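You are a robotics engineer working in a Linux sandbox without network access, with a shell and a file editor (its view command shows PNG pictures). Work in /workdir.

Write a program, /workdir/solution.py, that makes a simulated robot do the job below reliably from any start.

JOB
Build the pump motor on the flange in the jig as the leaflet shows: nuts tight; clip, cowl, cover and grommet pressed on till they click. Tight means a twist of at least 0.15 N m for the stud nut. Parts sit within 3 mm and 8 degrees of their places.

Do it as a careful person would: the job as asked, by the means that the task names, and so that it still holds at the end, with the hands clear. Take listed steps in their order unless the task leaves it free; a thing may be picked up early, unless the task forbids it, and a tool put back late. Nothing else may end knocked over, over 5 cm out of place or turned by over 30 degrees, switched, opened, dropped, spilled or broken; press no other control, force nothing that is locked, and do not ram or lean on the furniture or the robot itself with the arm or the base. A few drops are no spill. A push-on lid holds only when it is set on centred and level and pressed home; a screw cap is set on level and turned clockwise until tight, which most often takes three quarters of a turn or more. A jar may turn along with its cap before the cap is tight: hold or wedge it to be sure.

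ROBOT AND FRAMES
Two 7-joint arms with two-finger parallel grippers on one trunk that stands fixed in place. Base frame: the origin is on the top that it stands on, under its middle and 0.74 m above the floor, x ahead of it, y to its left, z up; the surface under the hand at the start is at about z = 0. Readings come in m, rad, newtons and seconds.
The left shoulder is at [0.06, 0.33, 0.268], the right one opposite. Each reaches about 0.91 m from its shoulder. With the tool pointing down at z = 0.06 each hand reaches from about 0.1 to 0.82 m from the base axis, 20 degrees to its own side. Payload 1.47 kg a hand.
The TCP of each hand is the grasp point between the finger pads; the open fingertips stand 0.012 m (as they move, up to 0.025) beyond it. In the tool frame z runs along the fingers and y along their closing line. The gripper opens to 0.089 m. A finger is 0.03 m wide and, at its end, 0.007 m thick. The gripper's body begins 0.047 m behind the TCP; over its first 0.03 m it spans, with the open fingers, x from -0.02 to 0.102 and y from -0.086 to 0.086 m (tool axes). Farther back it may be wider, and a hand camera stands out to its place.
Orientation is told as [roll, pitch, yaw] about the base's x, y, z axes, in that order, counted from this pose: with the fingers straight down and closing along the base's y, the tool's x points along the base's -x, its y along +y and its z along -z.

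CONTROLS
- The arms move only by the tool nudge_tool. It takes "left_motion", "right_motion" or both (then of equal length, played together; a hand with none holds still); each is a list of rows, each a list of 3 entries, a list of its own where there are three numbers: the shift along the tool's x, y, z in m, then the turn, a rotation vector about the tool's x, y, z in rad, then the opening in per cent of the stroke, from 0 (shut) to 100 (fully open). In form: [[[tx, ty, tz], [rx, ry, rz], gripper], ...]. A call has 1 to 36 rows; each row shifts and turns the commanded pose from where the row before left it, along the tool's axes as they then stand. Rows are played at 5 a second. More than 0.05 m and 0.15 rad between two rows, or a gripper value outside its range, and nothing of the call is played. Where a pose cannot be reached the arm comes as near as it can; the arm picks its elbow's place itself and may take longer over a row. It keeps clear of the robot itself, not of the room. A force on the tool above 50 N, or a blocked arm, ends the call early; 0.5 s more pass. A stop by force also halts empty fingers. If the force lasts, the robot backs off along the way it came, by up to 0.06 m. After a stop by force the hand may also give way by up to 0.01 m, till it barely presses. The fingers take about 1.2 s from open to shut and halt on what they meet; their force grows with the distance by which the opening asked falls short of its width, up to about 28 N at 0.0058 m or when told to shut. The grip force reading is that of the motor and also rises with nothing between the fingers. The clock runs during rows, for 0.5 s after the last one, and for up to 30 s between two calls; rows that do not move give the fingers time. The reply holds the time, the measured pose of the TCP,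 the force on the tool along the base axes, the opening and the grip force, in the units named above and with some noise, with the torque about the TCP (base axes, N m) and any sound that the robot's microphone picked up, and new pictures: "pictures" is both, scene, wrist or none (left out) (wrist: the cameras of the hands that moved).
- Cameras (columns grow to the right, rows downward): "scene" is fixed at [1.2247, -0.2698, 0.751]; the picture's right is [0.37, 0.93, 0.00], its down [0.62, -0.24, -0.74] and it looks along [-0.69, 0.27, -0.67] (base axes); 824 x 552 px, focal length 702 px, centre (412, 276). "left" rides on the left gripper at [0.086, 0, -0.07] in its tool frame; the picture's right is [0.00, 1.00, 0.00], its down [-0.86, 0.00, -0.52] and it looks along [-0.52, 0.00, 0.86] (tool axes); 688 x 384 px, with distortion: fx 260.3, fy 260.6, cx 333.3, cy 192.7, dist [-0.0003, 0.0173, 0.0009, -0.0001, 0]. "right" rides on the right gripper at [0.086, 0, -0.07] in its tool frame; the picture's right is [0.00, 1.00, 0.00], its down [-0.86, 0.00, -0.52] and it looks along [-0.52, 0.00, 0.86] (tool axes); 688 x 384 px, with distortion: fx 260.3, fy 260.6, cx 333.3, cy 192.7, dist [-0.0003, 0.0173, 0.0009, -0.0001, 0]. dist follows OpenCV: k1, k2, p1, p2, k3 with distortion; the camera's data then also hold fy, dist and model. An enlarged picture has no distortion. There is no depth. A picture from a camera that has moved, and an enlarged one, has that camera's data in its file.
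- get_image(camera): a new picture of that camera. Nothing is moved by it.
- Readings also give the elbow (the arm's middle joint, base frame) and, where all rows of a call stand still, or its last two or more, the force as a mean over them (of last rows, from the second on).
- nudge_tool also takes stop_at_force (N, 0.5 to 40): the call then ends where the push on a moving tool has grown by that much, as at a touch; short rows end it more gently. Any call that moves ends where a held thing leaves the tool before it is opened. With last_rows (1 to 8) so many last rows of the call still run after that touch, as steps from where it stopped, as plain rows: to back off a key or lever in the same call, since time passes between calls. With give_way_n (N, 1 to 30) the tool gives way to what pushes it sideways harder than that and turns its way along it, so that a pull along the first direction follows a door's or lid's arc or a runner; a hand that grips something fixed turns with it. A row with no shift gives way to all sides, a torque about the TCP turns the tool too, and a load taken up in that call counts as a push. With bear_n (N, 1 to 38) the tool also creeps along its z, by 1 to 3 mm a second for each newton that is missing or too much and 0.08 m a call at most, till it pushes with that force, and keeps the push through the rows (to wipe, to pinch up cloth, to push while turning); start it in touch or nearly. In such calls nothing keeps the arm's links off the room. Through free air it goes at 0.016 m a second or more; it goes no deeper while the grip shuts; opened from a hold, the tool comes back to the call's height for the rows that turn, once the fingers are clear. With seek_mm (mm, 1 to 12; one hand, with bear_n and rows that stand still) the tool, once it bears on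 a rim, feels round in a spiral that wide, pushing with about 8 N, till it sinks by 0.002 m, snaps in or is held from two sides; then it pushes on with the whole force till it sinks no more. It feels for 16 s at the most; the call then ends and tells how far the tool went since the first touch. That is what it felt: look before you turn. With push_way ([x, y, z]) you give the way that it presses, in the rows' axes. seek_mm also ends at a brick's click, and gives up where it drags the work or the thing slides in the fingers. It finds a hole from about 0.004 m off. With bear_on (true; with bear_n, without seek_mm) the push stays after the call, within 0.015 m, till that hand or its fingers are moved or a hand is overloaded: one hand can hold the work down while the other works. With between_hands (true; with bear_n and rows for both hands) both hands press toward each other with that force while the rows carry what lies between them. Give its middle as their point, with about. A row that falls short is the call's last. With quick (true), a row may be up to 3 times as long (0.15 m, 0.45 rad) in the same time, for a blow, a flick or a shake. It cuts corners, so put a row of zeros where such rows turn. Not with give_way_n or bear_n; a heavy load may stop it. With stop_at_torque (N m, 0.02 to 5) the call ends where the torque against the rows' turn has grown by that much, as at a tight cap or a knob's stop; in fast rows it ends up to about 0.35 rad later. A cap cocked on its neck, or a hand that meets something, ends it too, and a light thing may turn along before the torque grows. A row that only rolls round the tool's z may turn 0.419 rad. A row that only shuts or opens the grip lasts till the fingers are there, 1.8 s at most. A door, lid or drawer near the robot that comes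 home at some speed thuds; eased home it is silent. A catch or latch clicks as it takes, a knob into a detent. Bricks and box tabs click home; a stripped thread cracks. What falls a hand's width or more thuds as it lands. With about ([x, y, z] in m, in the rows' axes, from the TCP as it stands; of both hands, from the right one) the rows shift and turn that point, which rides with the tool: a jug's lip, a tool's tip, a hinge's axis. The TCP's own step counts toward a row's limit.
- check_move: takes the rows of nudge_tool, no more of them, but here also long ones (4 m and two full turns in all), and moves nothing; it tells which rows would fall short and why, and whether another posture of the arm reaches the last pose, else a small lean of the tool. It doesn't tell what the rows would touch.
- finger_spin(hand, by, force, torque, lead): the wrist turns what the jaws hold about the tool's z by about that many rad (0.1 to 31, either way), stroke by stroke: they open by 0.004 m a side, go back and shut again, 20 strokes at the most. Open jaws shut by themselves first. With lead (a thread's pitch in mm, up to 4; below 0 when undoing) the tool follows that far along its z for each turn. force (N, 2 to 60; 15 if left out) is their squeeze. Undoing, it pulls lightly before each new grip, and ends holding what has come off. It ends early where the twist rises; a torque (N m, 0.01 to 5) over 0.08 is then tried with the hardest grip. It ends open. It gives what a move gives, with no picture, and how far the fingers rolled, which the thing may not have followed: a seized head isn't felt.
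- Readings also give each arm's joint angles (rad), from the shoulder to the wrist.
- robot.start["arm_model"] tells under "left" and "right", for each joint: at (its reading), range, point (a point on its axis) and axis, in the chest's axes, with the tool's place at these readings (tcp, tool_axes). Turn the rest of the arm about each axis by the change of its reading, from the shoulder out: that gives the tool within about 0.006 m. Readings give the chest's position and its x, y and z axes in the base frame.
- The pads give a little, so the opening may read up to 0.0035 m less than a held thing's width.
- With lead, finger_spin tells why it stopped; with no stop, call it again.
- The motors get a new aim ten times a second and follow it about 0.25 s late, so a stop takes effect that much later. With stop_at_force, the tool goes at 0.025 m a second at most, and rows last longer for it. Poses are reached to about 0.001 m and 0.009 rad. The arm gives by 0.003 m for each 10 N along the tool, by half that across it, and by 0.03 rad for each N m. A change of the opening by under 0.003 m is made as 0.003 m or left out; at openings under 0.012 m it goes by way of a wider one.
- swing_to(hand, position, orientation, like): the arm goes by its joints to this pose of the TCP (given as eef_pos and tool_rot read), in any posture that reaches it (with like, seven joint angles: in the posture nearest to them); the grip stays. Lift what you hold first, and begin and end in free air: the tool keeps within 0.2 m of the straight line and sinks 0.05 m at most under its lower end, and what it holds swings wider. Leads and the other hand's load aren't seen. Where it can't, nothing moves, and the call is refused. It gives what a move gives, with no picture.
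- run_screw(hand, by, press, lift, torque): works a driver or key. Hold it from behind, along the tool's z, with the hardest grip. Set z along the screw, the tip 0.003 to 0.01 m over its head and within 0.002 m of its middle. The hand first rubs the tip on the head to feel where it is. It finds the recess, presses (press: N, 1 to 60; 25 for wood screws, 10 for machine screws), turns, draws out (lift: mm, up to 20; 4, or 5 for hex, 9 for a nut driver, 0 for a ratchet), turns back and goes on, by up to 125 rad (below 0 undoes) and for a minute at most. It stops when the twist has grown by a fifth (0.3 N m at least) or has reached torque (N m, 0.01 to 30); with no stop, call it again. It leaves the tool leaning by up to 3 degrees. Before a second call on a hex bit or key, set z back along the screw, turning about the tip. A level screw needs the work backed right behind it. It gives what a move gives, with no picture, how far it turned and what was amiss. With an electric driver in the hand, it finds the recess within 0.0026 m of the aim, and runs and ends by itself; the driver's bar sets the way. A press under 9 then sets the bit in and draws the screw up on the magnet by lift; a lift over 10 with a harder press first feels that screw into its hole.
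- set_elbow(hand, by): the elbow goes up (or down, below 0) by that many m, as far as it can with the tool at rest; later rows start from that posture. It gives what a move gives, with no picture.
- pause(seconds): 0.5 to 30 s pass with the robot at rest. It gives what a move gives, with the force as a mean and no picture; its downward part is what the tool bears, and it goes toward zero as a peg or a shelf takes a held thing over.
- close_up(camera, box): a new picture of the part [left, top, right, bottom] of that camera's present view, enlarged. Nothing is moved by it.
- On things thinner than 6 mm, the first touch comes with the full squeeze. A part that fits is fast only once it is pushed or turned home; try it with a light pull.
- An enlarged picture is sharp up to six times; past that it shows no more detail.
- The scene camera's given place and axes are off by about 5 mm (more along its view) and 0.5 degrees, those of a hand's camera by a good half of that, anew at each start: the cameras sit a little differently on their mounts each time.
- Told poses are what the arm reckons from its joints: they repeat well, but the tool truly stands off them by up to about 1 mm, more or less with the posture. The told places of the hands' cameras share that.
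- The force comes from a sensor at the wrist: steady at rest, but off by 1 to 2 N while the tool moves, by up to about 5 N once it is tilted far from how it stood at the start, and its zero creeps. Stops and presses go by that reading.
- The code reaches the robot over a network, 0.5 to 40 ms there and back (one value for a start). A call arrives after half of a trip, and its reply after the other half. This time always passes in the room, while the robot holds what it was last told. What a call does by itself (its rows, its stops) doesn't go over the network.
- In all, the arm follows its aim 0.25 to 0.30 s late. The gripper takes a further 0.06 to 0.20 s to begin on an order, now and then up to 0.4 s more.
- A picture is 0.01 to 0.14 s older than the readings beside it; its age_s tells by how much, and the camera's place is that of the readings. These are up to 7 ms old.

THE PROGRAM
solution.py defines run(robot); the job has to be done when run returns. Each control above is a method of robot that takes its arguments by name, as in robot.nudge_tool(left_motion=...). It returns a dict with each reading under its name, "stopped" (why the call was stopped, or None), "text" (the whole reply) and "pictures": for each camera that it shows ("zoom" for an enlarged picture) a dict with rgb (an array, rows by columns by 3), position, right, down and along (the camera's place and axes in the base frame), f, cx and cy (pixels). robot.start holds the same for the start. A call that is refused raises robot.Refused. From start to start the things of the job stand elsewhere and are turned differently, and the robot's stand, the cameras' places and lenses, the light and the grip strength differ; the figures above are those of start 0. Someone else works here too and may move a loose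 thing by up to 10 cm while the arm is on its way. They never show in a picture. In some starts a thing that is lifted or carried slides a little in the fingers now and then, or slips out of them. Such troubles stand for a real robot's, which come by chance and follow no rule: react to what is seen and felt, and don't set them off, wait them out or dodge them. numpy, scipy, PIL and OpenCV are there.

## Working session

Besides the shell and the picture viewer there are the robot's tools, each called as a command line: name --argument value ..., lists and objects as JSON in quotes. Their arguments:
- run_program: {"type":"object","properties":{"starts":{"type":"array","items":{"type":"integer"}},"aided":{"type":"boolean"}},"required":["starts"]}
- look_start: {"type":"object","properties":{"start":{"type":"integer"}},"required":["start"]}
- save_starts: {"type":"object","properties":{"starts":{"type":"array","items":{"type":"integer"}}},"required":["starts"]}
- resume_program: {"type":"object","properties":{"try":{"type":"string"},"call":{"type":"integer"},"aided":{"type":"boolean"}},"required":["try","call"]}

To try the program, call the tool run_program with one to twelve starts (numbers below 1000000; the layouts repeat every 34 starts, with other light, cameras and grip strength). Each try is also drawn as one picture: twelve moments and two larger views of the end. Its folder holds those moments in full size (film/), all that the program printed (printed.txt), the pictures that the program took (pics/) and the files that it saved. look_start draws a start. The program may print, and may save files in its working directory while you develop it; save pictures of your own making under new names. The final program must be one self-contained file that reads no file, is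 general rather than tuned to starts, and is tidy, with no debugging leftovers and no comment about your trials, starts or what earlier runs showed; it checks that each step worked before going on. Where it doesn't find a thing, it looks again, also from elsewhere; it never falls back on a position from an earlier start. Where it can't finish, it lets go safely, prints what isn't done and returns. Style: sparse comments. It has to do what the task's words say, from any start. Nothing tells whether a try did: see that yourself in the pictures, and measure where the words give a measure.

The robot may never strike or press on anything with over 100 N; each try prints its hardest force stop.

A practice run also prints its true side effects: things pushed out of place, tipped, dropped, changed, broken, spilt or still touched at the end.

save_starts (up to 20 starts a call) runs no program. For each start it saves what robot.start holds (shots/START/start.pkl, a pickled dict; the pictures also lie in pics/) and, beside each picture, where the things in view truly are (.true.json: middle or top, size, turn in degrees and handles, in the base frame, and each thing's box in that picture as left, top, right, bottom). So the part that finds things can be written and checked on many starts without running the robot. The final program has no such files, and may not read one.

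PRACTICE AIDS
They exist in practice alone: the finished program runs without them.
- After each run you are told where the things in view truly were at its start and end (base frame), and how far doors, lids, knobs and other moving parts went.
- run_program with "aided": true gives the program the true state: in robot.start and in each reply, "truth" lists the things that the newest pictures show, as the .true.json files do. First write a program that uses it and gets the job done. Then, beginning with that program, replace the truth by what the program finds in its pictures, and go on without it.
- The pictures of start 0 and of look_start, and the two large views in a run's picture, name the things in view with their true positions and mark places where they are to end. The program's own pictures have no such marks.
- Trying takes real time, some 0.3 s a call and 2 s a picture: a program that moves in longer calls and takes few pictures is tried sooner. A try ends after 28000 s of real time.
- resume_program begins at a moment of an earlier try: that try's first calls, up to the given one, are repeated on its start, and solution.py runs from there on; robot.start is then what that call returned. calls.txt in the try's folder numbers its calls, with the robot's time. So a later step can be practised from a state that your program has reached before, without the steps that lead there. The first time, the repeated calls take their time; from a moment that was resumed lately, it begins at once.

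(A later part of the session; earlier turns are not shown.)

```bash
cd /workdir && ls . src dev runs && wc -l src/* && cat src/05_dev.py src/10_geom.py src/20_shapes.py
```

```text
.:
dev
pics
runs
shots
solution.py
src
start0

dev:
build.sh
col.py
common.py
d7.py
edit.py
exp_base.py
f1.py
f2.py
f3.py
f4.py
f5.py
fake.py
lib.py
mont.py
p1.json
p2.json
room.pkl
shapefit.py
t1.py
t2.py
t3.py
t4.py
t5.py
t6.py
t7.py

runs:
001_start0
003_start0
004_start5
005_start4
006_start4
007_start4
008_start0
008_start8
008_start9

src:
05_dev.py
10_geom.py
20_shapes.py
30_arm.py
40_views.py
45_edges.py
50_hand.py
60_cell.py
70_grips.py
80_job.py
90_run.py
   15 src/05_dev.py
  204 src/10_geom.py
  144 src/20_shapes.py
  125 src/30_arm.py
  286 src/40_views.py
   85 src/45_edges.py
  211 src/50_hand.py
  204 src/60_cell.py
   91 src/70_grips.py
  196 src/80_job.py
   25 src/90_run.py
 1586 total
import time as _time, pickle as _pickle, os as _os, sys as _sys  # DEV
_t0 = _time.time(); _n = [0]; _fits = []; _out = [None]  # DEV
def say(*a, loud=False):  # DEV
    if _out[0] is None: _out[0] = open("log.txt", "w")  # DEV
    with np.printoptions(suppress=True, linewidth=200):  # DEV
        for f in [_out[0]] + [_sys.stdout] * loud: print("[%d %.0fs]" % (_n[0], _time.time() - _t0), *[np.round(x, 2) if isinstance(x, (float, np.ndarray, np.floating)) else x for x in a], flush=True, file=f)  # DEV
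def log(hand, r):  # DEV
    _n[0] += 1  # DEV
    extra = [l for l in r["text"].split("\n") if not any(l.startswith(k) for k in ("time_s", "left_", "right_", "chest", "hardest", "stops so")) and "joints allow" not in l]  # DEV
    say("    ", hand.side[0], "t %.1f" % r["time_s"], "p", hand.pose[:3, 3] / MM, "err", (hand.pose[:3, 3] - hand.aim[:3, 3]) / MM, "F", hand.reading("ft_force"), "w %.1f" % (hand.opening / MM), "q", hand.joints[[2, 6]], *extra)  # DEV
def keep(cell, view, hand):  # DEV
    _n[0] += 1; view.number = _n[0]; view.side = hand.side if hand else "scene"  # DEV
def note(tag, view, thing, support, screens=()):  # DEV
    _fits.append(dict(tag=tag, number=view.number, side=view.side, camera=view.pose, name=thing.name, pose=thing.pose, support=support, screens=[(s.name, s.pose, s.shape.tubes, s.shape.boxes) for s in [*screens, *view.screens] if s is not thing and view.may_hide(s, thing)]))  # DEV
    _pickle.dump(_fits, open("fits.pkl", "wb"))  # DEV
from contextlib import contextmanager
from dataclasses import dataclass
from functools import cached_property, lru_cache

import cv2
import numpy as np
from scipy.spatial.transform import Rotation

MM = 0.001
DOWN = np.diag([-1.0, 1.0, -1.0])
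UP = np.array([0.0, 0.0, 1.0])


# ---------------------------------------------------------------- geometry

def turn(vector):
    return cv2.Rodrigues(np.array(vector, float))[0]


def turn_vector(matrix):
    return Rotation.from_matrix(matrix).as_rotvec()


def frame(place=(0, 0, 0), axes=None):
    pose = np.eye(4)
    pose[:3, 3] = place
    if axes is not None:
        pose[:3, :3] = axes
    return pose


def level(x=0.0, y=0.0, z=0.0, yaw=0.0):
    return frame((x, y, z), turn((0, 0, yaw)))


def inverse(pose):
    return frame(-pose[:3, :3].T @ pose[:3, 3], pose[:3, :3].T)


def carry(pose, points):
    return np.asarray(points) @ pose[:3, :3].T + pose[:3, 3]


def shifted(pose, by):
    return frame(pose[:3, 3] + by, pose[:3, :3])


def stepped(pose, step):
    """The pose shifted along and turned about its own axes."""
    return pose @ frame(step[:3], turn(step[3:]))


def yaw_of(pose):
    return np.arctan2(pose[1, 0] - pose[0, 1], pose[0, 0] + pose[1, 1])


def lean_of(pose):
    return np.arccos(np.clip(pose[2, 2], -1, 1))


def wrap(angle, period=2 * np.pi):
    return (angle + period / 2) % period - period / 2


def norm(vectors):
    return np.linalg.norm(vectors, axis=-1)


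def unit(vectors):
    return vectors / np.maximum(norm(vectors), 1e-12)[..., None]


class Shape:
    """Tubes and boxes with the edges that show on them; sizes are given in mm."""

    def __init__(self):
        self.tubes, self.boxes, self.drums = [], [], []
        self.points, self.tangents = np.zeros((0, 3)), np.zeros((0, 3))

    def tube(self, outer, inner, low, high, colour=None, at=(0, 0)):
        self.tubes.append((np.array([*at, outer, inner, low, high]) * MM, colour))
        return self

    def box(self, x, y, z, colour=None):
        self.boxes.append((np.sort(np.array([x, y, z]).T, axis=0) * MM, colour))
        return self

    def edge(self, points, tangents):
        self.points = np.vstack([self.points, points * MM])
        self.tangents = np.vstack([self.tangents, np.broadcast_to(tangents, points.shape)])
        return self

    def ring(self, radius, z, at=(0, 0), count=48):
        a = (np.arange(count) + 0.5) * 2 * np.pi / count
        points = np.c_[at[0] + radius * np.cos(a), at[1] + radius * np.sin(a), np.full(count, z)]
        return self.edge(points, np.c_[-np.sin(a), np.cos(a), 0 * a])

    def line(self, a, b, count=12):
        a, b = np.array(a, float), np.array(b, float)
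        return self.edge(a + np.outer(np.linspace(0.08, 0.92, count), b - a), unit(b - a))

    def rectangle(self, x, y, z, count=12):
        corners = [(x[0], y[0], z), (x[1], y[0], z), (x[1], y[1], z), (x[0], y[1], z)]
        for i in range(4):
            self.line(corners[i - 1], corners[i], count)
        return self

    def drum(self, radius, low, high, at=(0, 0), count=8):
        """A cylinder whose two outlines move with the viewpoint."""
        self.drums.append((np.array(at) * MM, radius * MM, np.linspace(low, high, count + 2)[1:-1] * MM))
        return self

    @cached_property
    def extent(self):
        corners = [[(x - r, y - r, low), (x + r, y + r, high)] for (x, y, r, _, low, high), _ in self.tubes]
        corners = np.vstack(corners + [box for box, _ in self.boxes])
        return np.array([corners.min(0), corners.max(0)])

    @cached_property
    def radius(self):
        """How far the shape stands out from its own z axis."""
        return max([np.hypot(*tube[:2]) + tube[2] for tube, _ in self.tubes]
                   + [norm(np.abs(box[:, :2]).max(0)) for box, _ in self.boxes])

    @property
    def height(self):
        return self.extent[1, 2]

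    @cached_property
    def colours(self):
        return [colour for _, colour in self.tubes + self.boxes]

    def edges(self, eye):
        points, tangents = [self.points], [self.tangents]
        for at, radius, heights in self.drums:
            way = eye[:2] - at
            spread = np.arccos(min(1.0, radius / max(norm(way), 1e-9)))
            for a in np.arctan2(way[1], way[0]) + np.array([spread, -spread]):
                foot = at + radius * np.array([np.cos(a), np.sin(a)])
                points.append(np.c_[np.tile(foot, (len(heights), 1)), heights])
                tangents.append(np.tile(UP, (len(heights), 1)))
        return np.vstack(points), np.vstack(tangents)

    def cast(self, eye, ways, slack=0.0):
        """For rays eye + t * way: t of the first hit on each solid, made smaller by slack."""
        ways = np.where(np.abs(ways) < 1e-12, 1e-12, ways)
        hits = []
        for (x, y, outer, inner, low, high), _ in self.tubes:
            ends = (np.array([[low + slack], [high - slack]]) - eye[2]) / ways[:, 2]
            off = eye[:2] - (x, y)
            square = (ways[:, :2] ** 2).sum(1)
            middle = -(ways[:, :2] @ off) / square
            miss = off @ off - middle ** 2 * square
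            half = np.sqrt(np.maximum((outer - slack) ** 2 - miss, 0) / square)
            near, far = np.maximum(ends.min(0), middle - half), np.minimum(ends.max(0), middle + half)
            if inner:
                half = np.sqrt(np.maximum((inner + slack) ** 2 - miss, 0) / square)
                near = np.where(np.abs(near - middle) < half, middle + half, near)
            hits.append(np.where((near < far) & (far > 0), near, np.inf))
        for corners, _ in self.boxes:
            a, b = (corners[0] + slack - eye) / ways, (corners[1] - slack - eye) / ways
            near, far = np.minimum(a, b).max(1), np.maximum(a, b).min(1)
            hits.append(np.where((near < far) & (far > 0), near, np.inf))
        return np.array(hits).reshape(-1, len(ways))

    def hides(self, pose, eye, points, slack):
        back = inverse(pose)
        eye = carry(back, eye)
        return (self.cast(eye, carry(back, points) - eye, slack) < 1).any(0)

    def distance(self, points):
        """Distance of points, in the shape's own frame, from its solids."""
        best = np.full(points.shape[:-1], np.inf)
        for (x, y, outer, inner, low, high), _ in self.tubes:
            r = np.hypot(points[..., 0] - x, points[..., 1] - y)
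            across = np.maximum(r - outer, inner - r) if inner else r - outer
            along = np.maximum(low - points[..., 2], points[..., 2] - high)
            gap = np.hypot(np.maximum(across, 0), np.maximum(along, 0)) + np.minimum(np.maximum(across, along), 0)
            best = np.minimum(best, gap)
        for corners, _ in self.boxes:
            out = np.maximum(corners[0] - points, points - corners[1])
            best = np.minimum(best, norm(np.maximum(out, 0)) + np.minimum(out.max(-1), 0))
        return best


class Thing:
    def __init__(self, name, pose, shape=None):
        self.name, self.pose, self.shape = name, pose, shape or SHAPES[name]

    @property
    def place(self):
        return self.pose[:3, 3]

    @property
    def middle(self):
        return carry(self.pose, self.shape.extent.mean(0))

    @property
    def size(self):
        """The radius of a ball round the middle that holds the thing."""
        return min(norm(np.ptp(self.shape.extent, axis=0)) / 2, np.hypot(self.shape.radius, np.ptp(self.shape.extent[:, 2]) / 2))

    def distance(self, points):
        return self.shape.distance(carry(inverse(self.pose), points))
# ---------------------------------------------------------------- the things, each on its own foot

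FLANGE = 42
STUDS = ((46, 0), (-46, 0), (0, 46))
BOX_Y = -54.8


def ring_shape(outer, mouth, low, high, colour):
    shape = Shape().tube(outer, mouth - 0.8, low, high, colour).drum(outer, low, high)
    return shape.ring(outer, high).ring(mouth, high, count=32).ring(outer, low)


def jig_shape():
    shape = Shape().box((-75, 75), (-75, 75), (0, 6), "plate").rectangle((-75, 75), (-75, 75), 0)
    shape.box((-55, 55), (-55, 55), (34, FLANGE), "steel").rectangle((-55, 55), (-55, 55), FLANGE - 0.2, 24)
    shape.tube(26.5, 23.4, FLANGE, 46, "steel").tube(16.9, 13.4, FLANGE, 46, "steel")
    for a in (-1, 1):
        for b in (-1, 1):
            shape.box((a * 34, a * 63), (b * 34, b * 63), (6, 41), "beige")
            shape.line((a * 63.1, b * 35, 40.8), (a * 63.1, b * 62, 40.8), 6)
            shape.line((a * 35, b * 63.1, 40.8), (a * 62, b * 63.1, 40.8), 6)
    for at in STUDS:
        shape.tube(3, 0, FLANGE, 123.4, None, at).drum(2.8, 50, 104, at, 12).ring(2, 123.4, at, 12)
    return shape


def bearing_shape():
    shape = Shape().tube(13, 10.7, 0, 8, "steel").tube(10.7, 7.25, 0, 8, "orange").tube(7.25, 5, 0, 8, "steel")
    shape.tube(12, 6, 0, 7.5).drum(13, 0.7, 7.3)
    return shape.ring(10.71, 8).ring(7.26, 8).ring(12.5, 8).ring(5.83, 8, count=32).ring(13, 0.4, count=32)


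def stator_shape():
    shape = Shape().tube(30, 26.1, 0, 60, "teal").ring(30.05, 60, count=80).ring(26.14, 60, count=80)
    shape.tube(31, 26.1, 3, 56, "teal").ring(30.05, 0).tube(26.1, 17, 10, 48, "black")
    shape.tube(23.7, 20.8, 48, 53.8, "copper").ring(20.84, 53.8).ring(23.7, 53.8)
    shape.box((-11, 11), (-42, -29), (4, 38), "teal").box((-22.5, 22.5), (-68, -41.6), (0, 20), "teal")
    for x in ((-22.5, -20), (1, 4), (20, 22.5)):
        shape.box(x, (-68, -41.6), (0, 50), "teal")
    for y in ((-68, -65.4), (-44.2, -41.6)):
        shape.box((-22.5, 22.5), y, (0, 50), "teal")
    shape.rectangle((-22.5, 22.5), (-68, -41.6), 50).rectangle((-22.5, 22.5), (-68, -41.6), 0, 8)
    shape.rectangle((-20, 1), (-65.4, -44.2), 50, 8).rectangle((4, 20), (-65.4, -44.2), 50, 8)
    for a in (-1, 1):
        at = (a * 46, 0)
        shape.tube(9, 3.6, 24, 34, "teal", at).box((a * 29, a * 41), (-7, 7), (24, 34), "teal")
        shape.ring(9, 33.9, at, 24).ring(9, 24.1, at, 16).ring(4.67, 33.9, at, 24)
    return shape


def rotor_shape():
    shape = Shape().tube(4.8, 0, 0, 132, "steel").tube(16, 0, 42, 76, "ribbed").tube(14.8, 0, 76, 78.2, "steel")
    shape.tube(7, 0, 37, 81, "steel").drum(4.78, 2, 36).drum(4.78, 84, 130, count=14).drum(16.2, 42, 76, count=12)
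    return shape.ring(16, 42).ring(15, 78.2).ring(7, 81, count=24).ring(3.8, 132, count=24).ring(4.8, 131, count=24)


def shield_shape():
    shape = Shape().tube(26, 5.7, 0, 20, "steel").tube(27.2, 5.7, 6, 18, "steel").tube(30, 5.7, 6, 12, "steel")
    shape.ring(30.05, 12, count=64).ring(26.03, 20, count=80).ring(5.68, 20, count=32).ring(27.25, 18)
    shape.box((29, 41), (-7, 7), (6, 12), "steel").box((-41, -29), (-7, 7), (6, 12), "steel")
    shape.box((-7, 7), (29, 41), (6, 12), "steel")
    for at in STUDS:
        shape.tube(9, 3.6, 6, 12, "steel", at).ring(9.03, 12, at, 32).ring(4.6, 12, at, 24).ring(9.03, 6.2, at, 16)
    return shape


def fan_shape():
    shape = Shape().tube(24.5, 5, 0, 2, "white").tube(9, 5, 0, 12, "white").tube(24, 5, 0, 11, "white")
    return shape.ring(9.05, 12, count=64).ring(6.1, 12).ring(24.5, 2, count=80).ring(24.5, 0)


def cowl_shape():
    shape = Shape().tube(30, 0, 0, 43, "black").tube(28, 0, 0, 46, "black").drum(30, 0, 43, count=16)
    return shape.ring(30, 0, count=80).ring(30, 43, count=64).ring(28, 46, count=80)


def capacitor_shape():
    shape = Shape().tube(10, 0, 0, 37, "white").tube(10.25, 0, 25.8, 31.9, "blue").tube(8.5, 0, 0, 37.4, "black")
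    shape.drum(10.1, 2, 36).ring(8.57, 37.3).ring(10.2, 36.9).ring(10.1, 1)
    return shape.ring(10.25, 25.8).ring(10.25, 31.9)


def connector_shape():
    shape = Shape().box((-7, 7), (-10, 10), (0, 35), "green")
    shape.rectangle((-6.8, 6.8), (-9.7, 9.7), 34.7).rectangle((-6.8, 6.8), (-9.7, 9.7), 1.1)
    for a in (-1, 1):
        shape.tube(2.7, 0, 35, 37.6, "steel", (0, a * 4.8)).ring(2.7, 37.6, (0, a * 4.8), 12)
        shape.line((a * 6.7, -9.7, 1), (a * 6.7, -9.7, 35), 8).line((a * 6.7, 9.7, 1), (a * 6.7, 9.7, 35), 8)
    return shape


def cover_shape():
    shape = Shape().box((-25.6, 25.6), (-16.5, 16.5), (0, 19), "black").tube(8.4, 4.9, 19, 25, "black")
    shape.rectangle((-25.4, 25.4), (-16.2, 16.2), 18.9, 20).rectangle((-25.6, 25.6), (-16.6, 16.6), 0, 20)
    for a in (-1, 1):
        shape.line((a * 25.6, -16.5, 0), (a * 25.6, -16.5, 19), 5).line((a * 25.6, 16.5, 0), (a * 25.6, 16.5, 19), 5)
    return shape.ring(8.4, 24.8, count=32).ring(5.7, 24.8, count=32)


def cap_shape(radius, low, shoulder, crown, high, colour):
    shape = Shape().tube(radius, 0, low, shoulder, colour).tube(crown, 0, low, high, colour)
    return shape.drum(radius, low, shoulder).ring(radius, shoulder).ring(crown, high).ring(radius, low)


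def holder_shape(plate, thick, radius, bore, high):
    x, y = (-plate[0] / 2, plate[0] / 2), (-plate[1] / 2, plate[1] / 2)
    shape = Shape().box(x, y, (0, thick), "beige").tube(radius, bore, 0, high, "beige")
    return shape.rectangle(x, y, thick).ring(radius, high).ring(bore, high, count=24)


SHAPES = {
    "jig": jig_shape(),
    "stator": stator_shape(),
    "cowl": cowl_shape(),
    "shield": shield_shape(),
    "rotor": rotor_shape(),
    "stand": holder_shape((48, 48), 7, 14, 5.4, 34),
    "fan": fan_shape(),
    "cover": cover_shape(),
    "socket": holder_shape((44, 32), 2, 9, 4.5, 8.2),
    "capacitor": capacitor_shape(),
    "connector": connector_shape(),
    "bearing": bearing_shape(),
    "nut": ring_shape(11.1, 4.13, 3.8, 14, "brass").tube(7, 3.3, 0, 4),
    "clip": cap_shape(9, 0, 11, 8.1, 12, "red"),
    "seal": ring_shape(10, 5.85, 0, 8, "black"),
    "spacer": ring_shape(9, 5.9, 0, 8, "brass"),
    "grommet": cap_shape(9, 5, 13, 6.1, 16.2, "grey").tube(4.7, 0, 0, 6),
}
COUNTS = dict.fromkeys(SHAPES, 1) | {"bearing": 2, "nut": 3}
PERIODS = {"jig": np.pi / 2, "stator": 2 * np.pi, "shield": 2 * np.pi,
           "stand": np.pi / 2, "socket": np.pi, "cover": np.pi, "connector": np.pi}


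def mast():
    foot = Shape().tube(52, 0, 0, 95).box((-122, 79), (-30, 30), (95, 125)).tube(42, 0, 95, 135, at=(-82, 0))
    return [Thing("mast", frame(), foot),
            Thing("mast", frame((-0.004, 0, 0.1), turn((0, -0.255, 0))), Shape().tube(26, 0, 0, 900))]


def leaflet(pose):
    sheet, foot = Shape().box((-222, 222), (-2, 8), (0, 305)), Shape().box((-222, 222), (0, 190), (0, 4))
    return [Thing("leaflet", pose @ frame(axes=turn((-0.51, 0, 0))), sheet),
            Thing("leaflet", pose, foot.box((-200, 200), (100, 190), (0, 160)))]
```

```bash
cd /workdir && cat src/30_arm.py src/50_hand.py
```

```text
# ---------------------------------------------------------------- the arms

def fingertip(opening):
    """How far the fingertips stand beyond the TCP."""
    return np.sqrt(0.055 ** 2 - (opening / 2 - 0.009) ** 2) - 0.03004


def grid(*axes):
    return np.stack(np.meshgrid(*axes, indexing="ij"), -1).reshape(-1, len(axes))


@lru_cache
def gripper_balls(opening):
    """Balls (x, y, z, radius) that fill the gripper, in the tool frame."""
    face, tip = opening / 2 / MM, fingertip(opening) / MM
    finger = np.vstack([grid(np.linspace(-12, 12, 7), (0, 7), (0,), (0,)),
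                        grid(np.linspace(-16, 16, 9), (0, 7), (-4, -9, -16, -24, -32, -40), (0,)),
                        grid((-5, 0, 5), (10,), (-11, -17, -23, -29, -35), (3,)),
                        grid((-5, 5), (9,), (-47,), (9,)),
                        grid((0,), (20,), (-62,), (11,))]) + (0, face, tip, 0)
    corner = np.array([0, 49 + 0.3 * opening / MM, -52 - 0.25 * opening / MM, 12])
    finger = np.vstack([finger, corner, (corner + finger[-1]) / 2])
    body = np.vstack([grid((-6, 13), np.linspace(-39, 39, 7), (-61,), (15,)),
                      grid((2,), (-26, 0, 26), (-85,), (30,)), grid((0,), (-15, 15), (-120,), (40,)),
                      grid((-42,), (0,), (-93, -112), (19,)),
                      [(0, 0, -160, 52), (93, 0, -81, 21), (72, 0, -98, 12), (55, 0, -109, 12)]])
    return np.vstack([finger, finger * (1, -1, 1, 1), body]) * MM


def rough_balls(opening):
    """The gripper with fewer and larger balls."""
    balls = gripper_balls(opening)
    fingers = grid((-0.009, 0.009), np.array([-1, 1]) * (opening / 2 + 0.004), fingertip(opening) - np.array([8, 20, 32]) * MM, (0.01,))
    return np.vstack([fingers, balls[balls[:, 3] > 0.005]])


def gripper_shape(opening):
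    face, tip = opening / 2 / MM, fingertip(opening) / MM
    shape = Shape().box((-22, 29), (-54, 54), (-120, -45))
    for side in (-1, 1):
        shape.box((-16.5, 16.5), (side * (face + 0.2), side * (face + 14)), (tip - 41, tip + 0.3))
        shape.box((-15, 15), (side * (face - 1), side * (face + 40)), (tip - 75, tip - 38))
    return shape


class Arm:
    """Kinematics for many postures at once."""

    def __init__(self, start, side):
        model = start["arm_model"][side]
        chest = frame(start["chest position"], np.array(start["chest axes"]).T)
        self.zero, self.limits = np.array(model["at"]), np.array(model["range"])
        self.points, self.axes = carry(chest, model["point"]), unit(np.array(model["axis"]) @ chest[:3, :3].T)
        self.tool = chest @ frame(model["tcp"], turn(turn_vector(np.array(model["tool_axes"]).T)))
        self.shoulder = self.points[0]
        self.cross = np.cross(np.eye(3), self.axes[:, None])
        self.links, self.balls = self.body()

    def body(self):
        shoulder, top, elbow, wrist, hand = self.points[[1, 2, 3, 5, 6]]
        forearm = self.axes[4] * ((elbow - wrist) @ self.axes[4])
        balls = [(0, shoulder * (1, 1, share), 0.06) for share in (0.1, 0.3, 0.5, 0.7)]
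        upper = top - shoulder
        across, bend, tilt = self.axes[[1, 3, 5]] * np.sign(self.axes[0, 2]) * np.array([[1], [-1], [-1]])
        balls += [(1, shoulder, 0.062), (3, elbow, 0.06), (4, elbow + 0.07 * bend, 0.058), (5, wrist, 0.055)]
        balls += [(2, shoulder + share * upper + off * across, 0.058)
                  for share, off in ((0, 0.085), (0.2, 0.08), (0.38, 0.04), (0.55, 0), (0.78, 0))]
        balls += [(4, wrist + share * forearm + off * bend, 0.052)
                  for share, off in ((0.88, 0.06), (0.75, 0.02), (0.58, 0), (0.42, 0))]
        balls += [(5, wrist + share * forearm + off * tilt, 0.048) for share, off in ((0.28, 0.03), (0.14, 0.06), (0, 0.06))]
        balls += [(6, hand - back * self.tool[:3, 2], 0.05) for back in (0.01, 0.06, 0.11)]
        return np.array([ball[0] for ball in balls]), np.array([[*ball[1], ball[2]] for ball in balls])

    def chain(self, joints):
        angles = (np.atleast_2d(joints) - self.zero)[..., None, None]
        steps = np.tile(np.eye(4), (len(angles), 8, 1, 1))
        turns = np.eye(3) + np.sin(angles) * self.cross + (1 - np.cos(angles)) * (self.cross @ self.cross)
        steps[:, 1:, :3, :3] = turns
        steps[:, 1:, :3, 3] = self.points - (turns @ self.points[..., None])[..., 0]
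        for i in range(2, 8):
            steps[:, i] = steps[:, i - 1] @ steps[:, i]
        return steps

    def poses(self, joints):
        return self.chain(joints)[:, 7] @ self.tool

    def bulk(self, joints):
        """The arm's balls, without the gripper's, for each posture."""
        links = self.chain(joints)[:, self.links]
        centres = (links[..., :3, :3] @ self.balls[:, :3, None])[..., 0] + links[..., :3, 3]
        return np.concatenate([centres, np.broadcast_to(self.balls[:, 3:], (*centres.shape[:2], 1))], -1)

    def guess(self, poses, swivel):
        way = poses[:, :2, 3] - 0.25 * poses[:, :2, 2] - self.shoulder[:2]
        joints = np.tile([0.0, 0.0, swivel, 1.5, 0.0, 1.4, 0.0], (len(poses), 1))
        joints[:, 0] = np.arctan2(way[:, 1], way[:, 0]) * np.sign(self.axes[0, 2]) - swivel
        tools = self.poses(joints)
        roll = np.einsum("nij,ni->nj", tools[:, :3, :2], poses[:, :3, 0])
        joints[:, 6] = np.arctan2(roll[:, 1], roll[:, 0]) * np.sign(self.axes[6] @ self.tool[:3, 2])
        return joints

    def solve(self, poses, joints):
        """Postures that reach the poses with the third joint left as given, and which of them do."""
        joints = np.array(np.broadcast_to(joints, (len(poses), 7)))
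        for _ in range(30):
            links = self.chain(joints)
            tools = links[:, 7] @ self.tool
            swing = turn_vector(poses[:, :3, :3] @ tools[:, :3, :3].transpose(0, 2, 1))
            error = np.c_[poses[:, :3, 3] - tools[:, :3, 3], 0.3 * swing]
            if norm(error).max() < 1e-4:
                break
            axes = (links[:, :7, :3, :3] @ self.axes[..., None])[..., 0]
            points = (links[:, :7, :3, :3] @ self.points[..., None])[..., 0] + links[:, :7, :3, 3]
            slopes = np.concatenate([np.cross(axes, tools[:, None, :3, 3] - points), 0.3 * axes], -1)
            slopes[:, 2] = 0
            square = slopes.transpose(0, 2, 1) @ slopes + 1e-4 * np.eye(6)
            step = (slopes @ np.linalg.solve(square, error[..., None]))[..., 0]
            joints += step / np.maximum(np.abs(step).max(1, keepdims=True) / 0.4, 1)
            joints[:, 6] = wrap(joints[:, 6])
        return joints, (norm(error) < 1e-3) & (self.slack(joints) > 0.06)

    def slack(self, joints):
        """How far the postures keep from the joints' ends and from a straight or folded elbow."""
        ends = np.minimum(joints - self.limits[:, 0], self.limits[:, 1] - joints).min(-1)
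        return np.minimum(ends, 1.4 - np.abs(joints[..., 3] - 1.6))
# ---------------------------------------------------------------- moving a hand

STROKE = 0.0888


class Trouble(Exception):
    """A step did not work."""


class Lost(Trouble):
    """The part is no longer in the hand."""


def gap(balls, things):
    """For each set of balls, its least distance from the things, up to 0.05 m."""
    least = np.full(len(balls), 0.05)
    for thing in things:
        near = norm(balls[..., :3] - thing.middle) - balls[..., 3] < thing.size + 0.05
        if near.any():
            np.minimum.at(least, np.nonzero(near)[0], thing.distance(balls[near][:, :3]) - balls[near][:, 3])
    return least


def apart(balls, others):
    return (norm(balls[..., :, None, :3] - others[..., None, :, :3]) - balls[..., :, None, 3] - others[..., None, :, 3]).min((-1, -2))


def placed(balls, poses):
    centres = balls[:, :3] @ poses[:, :3, :3].transpose(0, 2, 1) + poses[:, None, :3, 3]
    return np.concatenate([centres, np.broadcast_to(balls[:, 3:], (*centres.shape[:2], 1))], -1)


def hull_balls(thing):
    """A few balls that hold a thing, in its own frame."""
    radius, height = thing.shape.radius, thing.shape.height
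    if radius < 0.02:
        return grid((0,), (0,), np.linspace(0.3 * radius, height, int(height / radius) + 2), (radius,))
    around = np.arange(12) * np.pi / 6
    ring = np.c_[np.cos(around), np.sin(around)] * (radius - 0.006)
    return np.array([(*xy, z, 0.008) for xy in [*ring, *ring[::2] / 2] for z in (0.006, height - 0.006)])


def line(start, goal, step=0.04):
    swing = turn_vector(start[:3, :3].T @ goal[:3, :3])
    way = goal[:3, 3] - start[:3, 3]
    count = int(np.ceil(max(norm(way) / step, norm(swing) / 0.14, 1)))
    return [frame(start[:3, 3] + way * share, start[:3, :3] @ turn(swing * share)) for share in np.arange(1, count + 1) / count]


class Hand:
    def __init__(self, cell, side):
        self.cell, self.robot, self.side = cell, cell.robot, side
        self.arm = Arm(self.robot.start, side)
        picture = self.robot.start["pictures"][side]
        self.mount, self.camera = Mount(picture), inverse(self.pose) @ picture_pose(picture)
        self.aim, self.asked = self.pose, STROKE
        self.held = self.hold = self.width = self.supposed = None
        self.calibrated = False

    def reading(self, name):
        return np.array(self.cell.readings[f"{self.side}_{name}"])

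    @property
    def pose(self):
        return frame(self.reading("eef_pos"), Rotation.from_euler("xyz", self.reading("tool_rot")).as_matrix() @ DOWN)

    @property
    def joints(self):
        return self.reading("joint angles")

    @property
    def opening(self):
        return float(self.reading("opening"))

    @property
    def other(self):
        return next(hand for hand in self.cell.hands if hand is not self)

    def balls(self):
        joints = self.joints if self.supposed is None else self.supposed
        return np.vstack([self.arm.bulk(joints)[0], placed(rough_balls(self.opening), self.arm.poses(joints))[0]])

    def heed(self, reply):
        self.cell.readings = reply
        log(self, reply)  # DEV
        self.cell.heard += reply["text"].lower().count("click")
        if self.held:
            self.held.pose = self.pose @ self.hold
        return reply["stopped"]

    def play(self, poses, opening=None, **options):
        """Goes through the poses; tells why it stopped, if it did."""
        self.asked = self.asked if opening is None else float(np.clip(opening, 0, STROKE))
        for first in range(0, len(poses), 36):
            rows = []
            for pose in poses[first:first + 36]:
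                step, self.aim = inverse(self.aim) @ pose, pose
                rows.append([step[:3, 3].tolist(), turn_vector(step[:3, :3]).tolist(), 100 * self.asked / STROKE])
            stopped = self.heed(self.robot.nudge_tool(**{f"{self.side}_motion": rows}, **options))
            if stopped:
                self.aim = self.pose
                return stopped
        return None

    def move(self, pose, step=0.04, opening=None, **options):
        """A straight move from free air, counted from where the hand truly is."""
        if norm(self.aim[:3, 3] - self.pose[:3, 3]) > 0.0006:
            self.aim = self.pose
        return self.play(line(self.aim, pose, step), opening, **options)

    def rise(self, by, step=0.03, opening=None):
        return self.play(line(self.aim, shifted(self.aim, by * UP), step), opening)

    def grip(self, opening):
        self.play([self.aim], opening)

    def look(self, point=None, radius=None):
        return self.cell.look(self, point, radius)

    def gaps(self, joints, opening=None, fingers=True):
        """For each posture, how near the arm, the gripper and its load come to things, the robot and the bench."""
        arm, links = self.arm.bulk(joints), self.arm.links
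        tool = rough_balls(max(self.opening, self.asked) if opening is None else opening)
        if not fingers:
            tool = tool[tool[:, 2] < -0.075]
        elif self.held:
            tool = np.vstack([tool, placed(hull_balls(self.held), self.hold[None])[0]])
        tool = placed(tool, self.arm.poses(joints))
        moving = np.concatenate([arm[:, links > 2], tool], 1)
        things = [thing for thing in self.cell.everything() if thing is not self.held]
        return np.c_[gap(tool, things), gap(arm[:, links > 2], things), gap(arm[:, links == 2], things) + 0.015,
                     apart(moving, self.other.balls()), apart(tool, arm[:, links < 3]),
                     (moving[..., 2] - moving[..., 3]).min(1) + 0.01]

    def room(self, joints, opening=None, fingers=True):
        behind = ~self.cell.before_wall(self.arm.poses(joints)[:, :3, 3])
        return self.gaps(joints, opening, fingers).min(1) - behind

    def passable(self, start, goal, ends):
        """Whether the straight way between two postures is free; near the ends it may be as tight as they are."""
        path = np.linspace(start, goal, int(np.abs(goal - start).max() / 0.025) + 3)
        slopes = np.array([0.06, 0.02, 0.02, 0.03, 0.03, 0.06])
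        needed = np.min([gaps - 0.003 + np.outer(np.abs(path - end)[:, :6].max(1), slopes) for end, gaps in ends], 0)
        return all((self.gaps(path[::every]) > np.minimum(needed[::every], 0.022)).all() for every in (8, 1))

    def raised(self, joints, by):
        for inward in (0, 0.4, 0.9):
            pose = self.arm.poses(joints)[0]
            way = UP - inward * unit((pose[:3, 3] - self.arm.shoulder) * (1, 1, 0))
            found, good = self.arm.solve(shifted(pose, by * way)[None], joints)
            if good[0] and np.abs(found[0] - joints).max() < 1.2:
                return found[0]
        return joints

    def route(self, goal):
        """Postures by which the goal is reached without touching anything."""
        start = self.joints
        ends = [(end, self.gaps(end)[0]) for end in (start, goal)]
        if self.passable(start, goal, ends):
            return [goal]
        leaving, arriving = ([end] + [over for over in (self.raised(end, by) for by in (0.05, 0.11, 0.18, 0.27))
                                      if over is not end and self.passable(end, over, ends)] for end in (start, goal))
        for i, j in sorted(np.ndindex(len(leaving), len(arriving)), key=sum)[1:]:
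            if self.passable(leaving[i], arriving[j], ends):
                return [leaving[i]][:i] + [arriving[j]][:j] + [goal]
        chance = np.random.default_rng(0)
        for attempt in range(400):
            first, last = leaving[chance.integers(len(leaving))], arriving[chance.integers(len(arriving))]
            via = first + (last - first) * chance.random(7) + chance.normal(0, 0.2 + attempt / 800, 7) * (1, 1, 1, 1, 0.4, 0.6, 1)
            via[1] -= 0.5 * chance.random()
            upright = not self.held or self.arm.poses(via)[0, 2, 2] < -0.6
            if upright and self.arm.slack(via) > 0.1 and self.passable(first, via, ends) and self.passable(via, last, ends):
                return [step for step in (first, via, last) if step is not start and step is not goal] + [goal]
        raise Trouble(f"the {self.side} arm finds no free way")

    def swing(self, goal, splits=3):
        start = self.joints
        path = self.arm.poses(np.linspace(start, goal, 9))[:, :3, 3]
        bow = norm(path - np.linspace(path[0], path[-1], 9)).max()
        if bow < 0.12 or not splits:
            pose = self.arm.poses(goal)[0]
            angles = Rotation.from_matrix(pose[:3, :3] @ DOWN).as_euler("xyz")
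            try:
                self.aim = pose  # DEV
                stopped = self.heed(self.robot.swing_to(hand=self.side, position=pose[:3, 3].tolist(),
                                                        orientation=angles.tolist(), like=goal.tolist()))
            except self.robot.Refused as refusal:
                self.aim = self.pose; _n[0] += 1; say("refused", refusal)  # DEV
                if not splits:
                    raise Trouble(f"the {self.side} arm cannot swing there: {refusal}")
            else:
                self.aim = self.pose if stopped else pose
                if stopped:
                    raise Trouble(f"the {self.side} arm was stopped: {stopped}")
                return
        self.swing((start + goal) / 2, splits - 1)
        self.swing(goal, splits - 1)

    def travel(self, goal):
        for joints in self.route(goal):
            self.swing(joints)

    def postures(self, poses):
        """For each pose a posture with a level elbow, or else with a swivelled one, and whether there is any."""
        poses = np.array(poses)
        joints, good = self.arm.solve(poses, self.arm.guess(poses, 0.0))
        for swivel in (0.5, -0.5):
            again = ~good & (np.abs(joints[:, 6]) > 2.9)
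            if again.any():
                joints[again], good[again] = self.arm.solve(poses[again], self.arm.guess(poses[again], swivel))
        return joints, good
```

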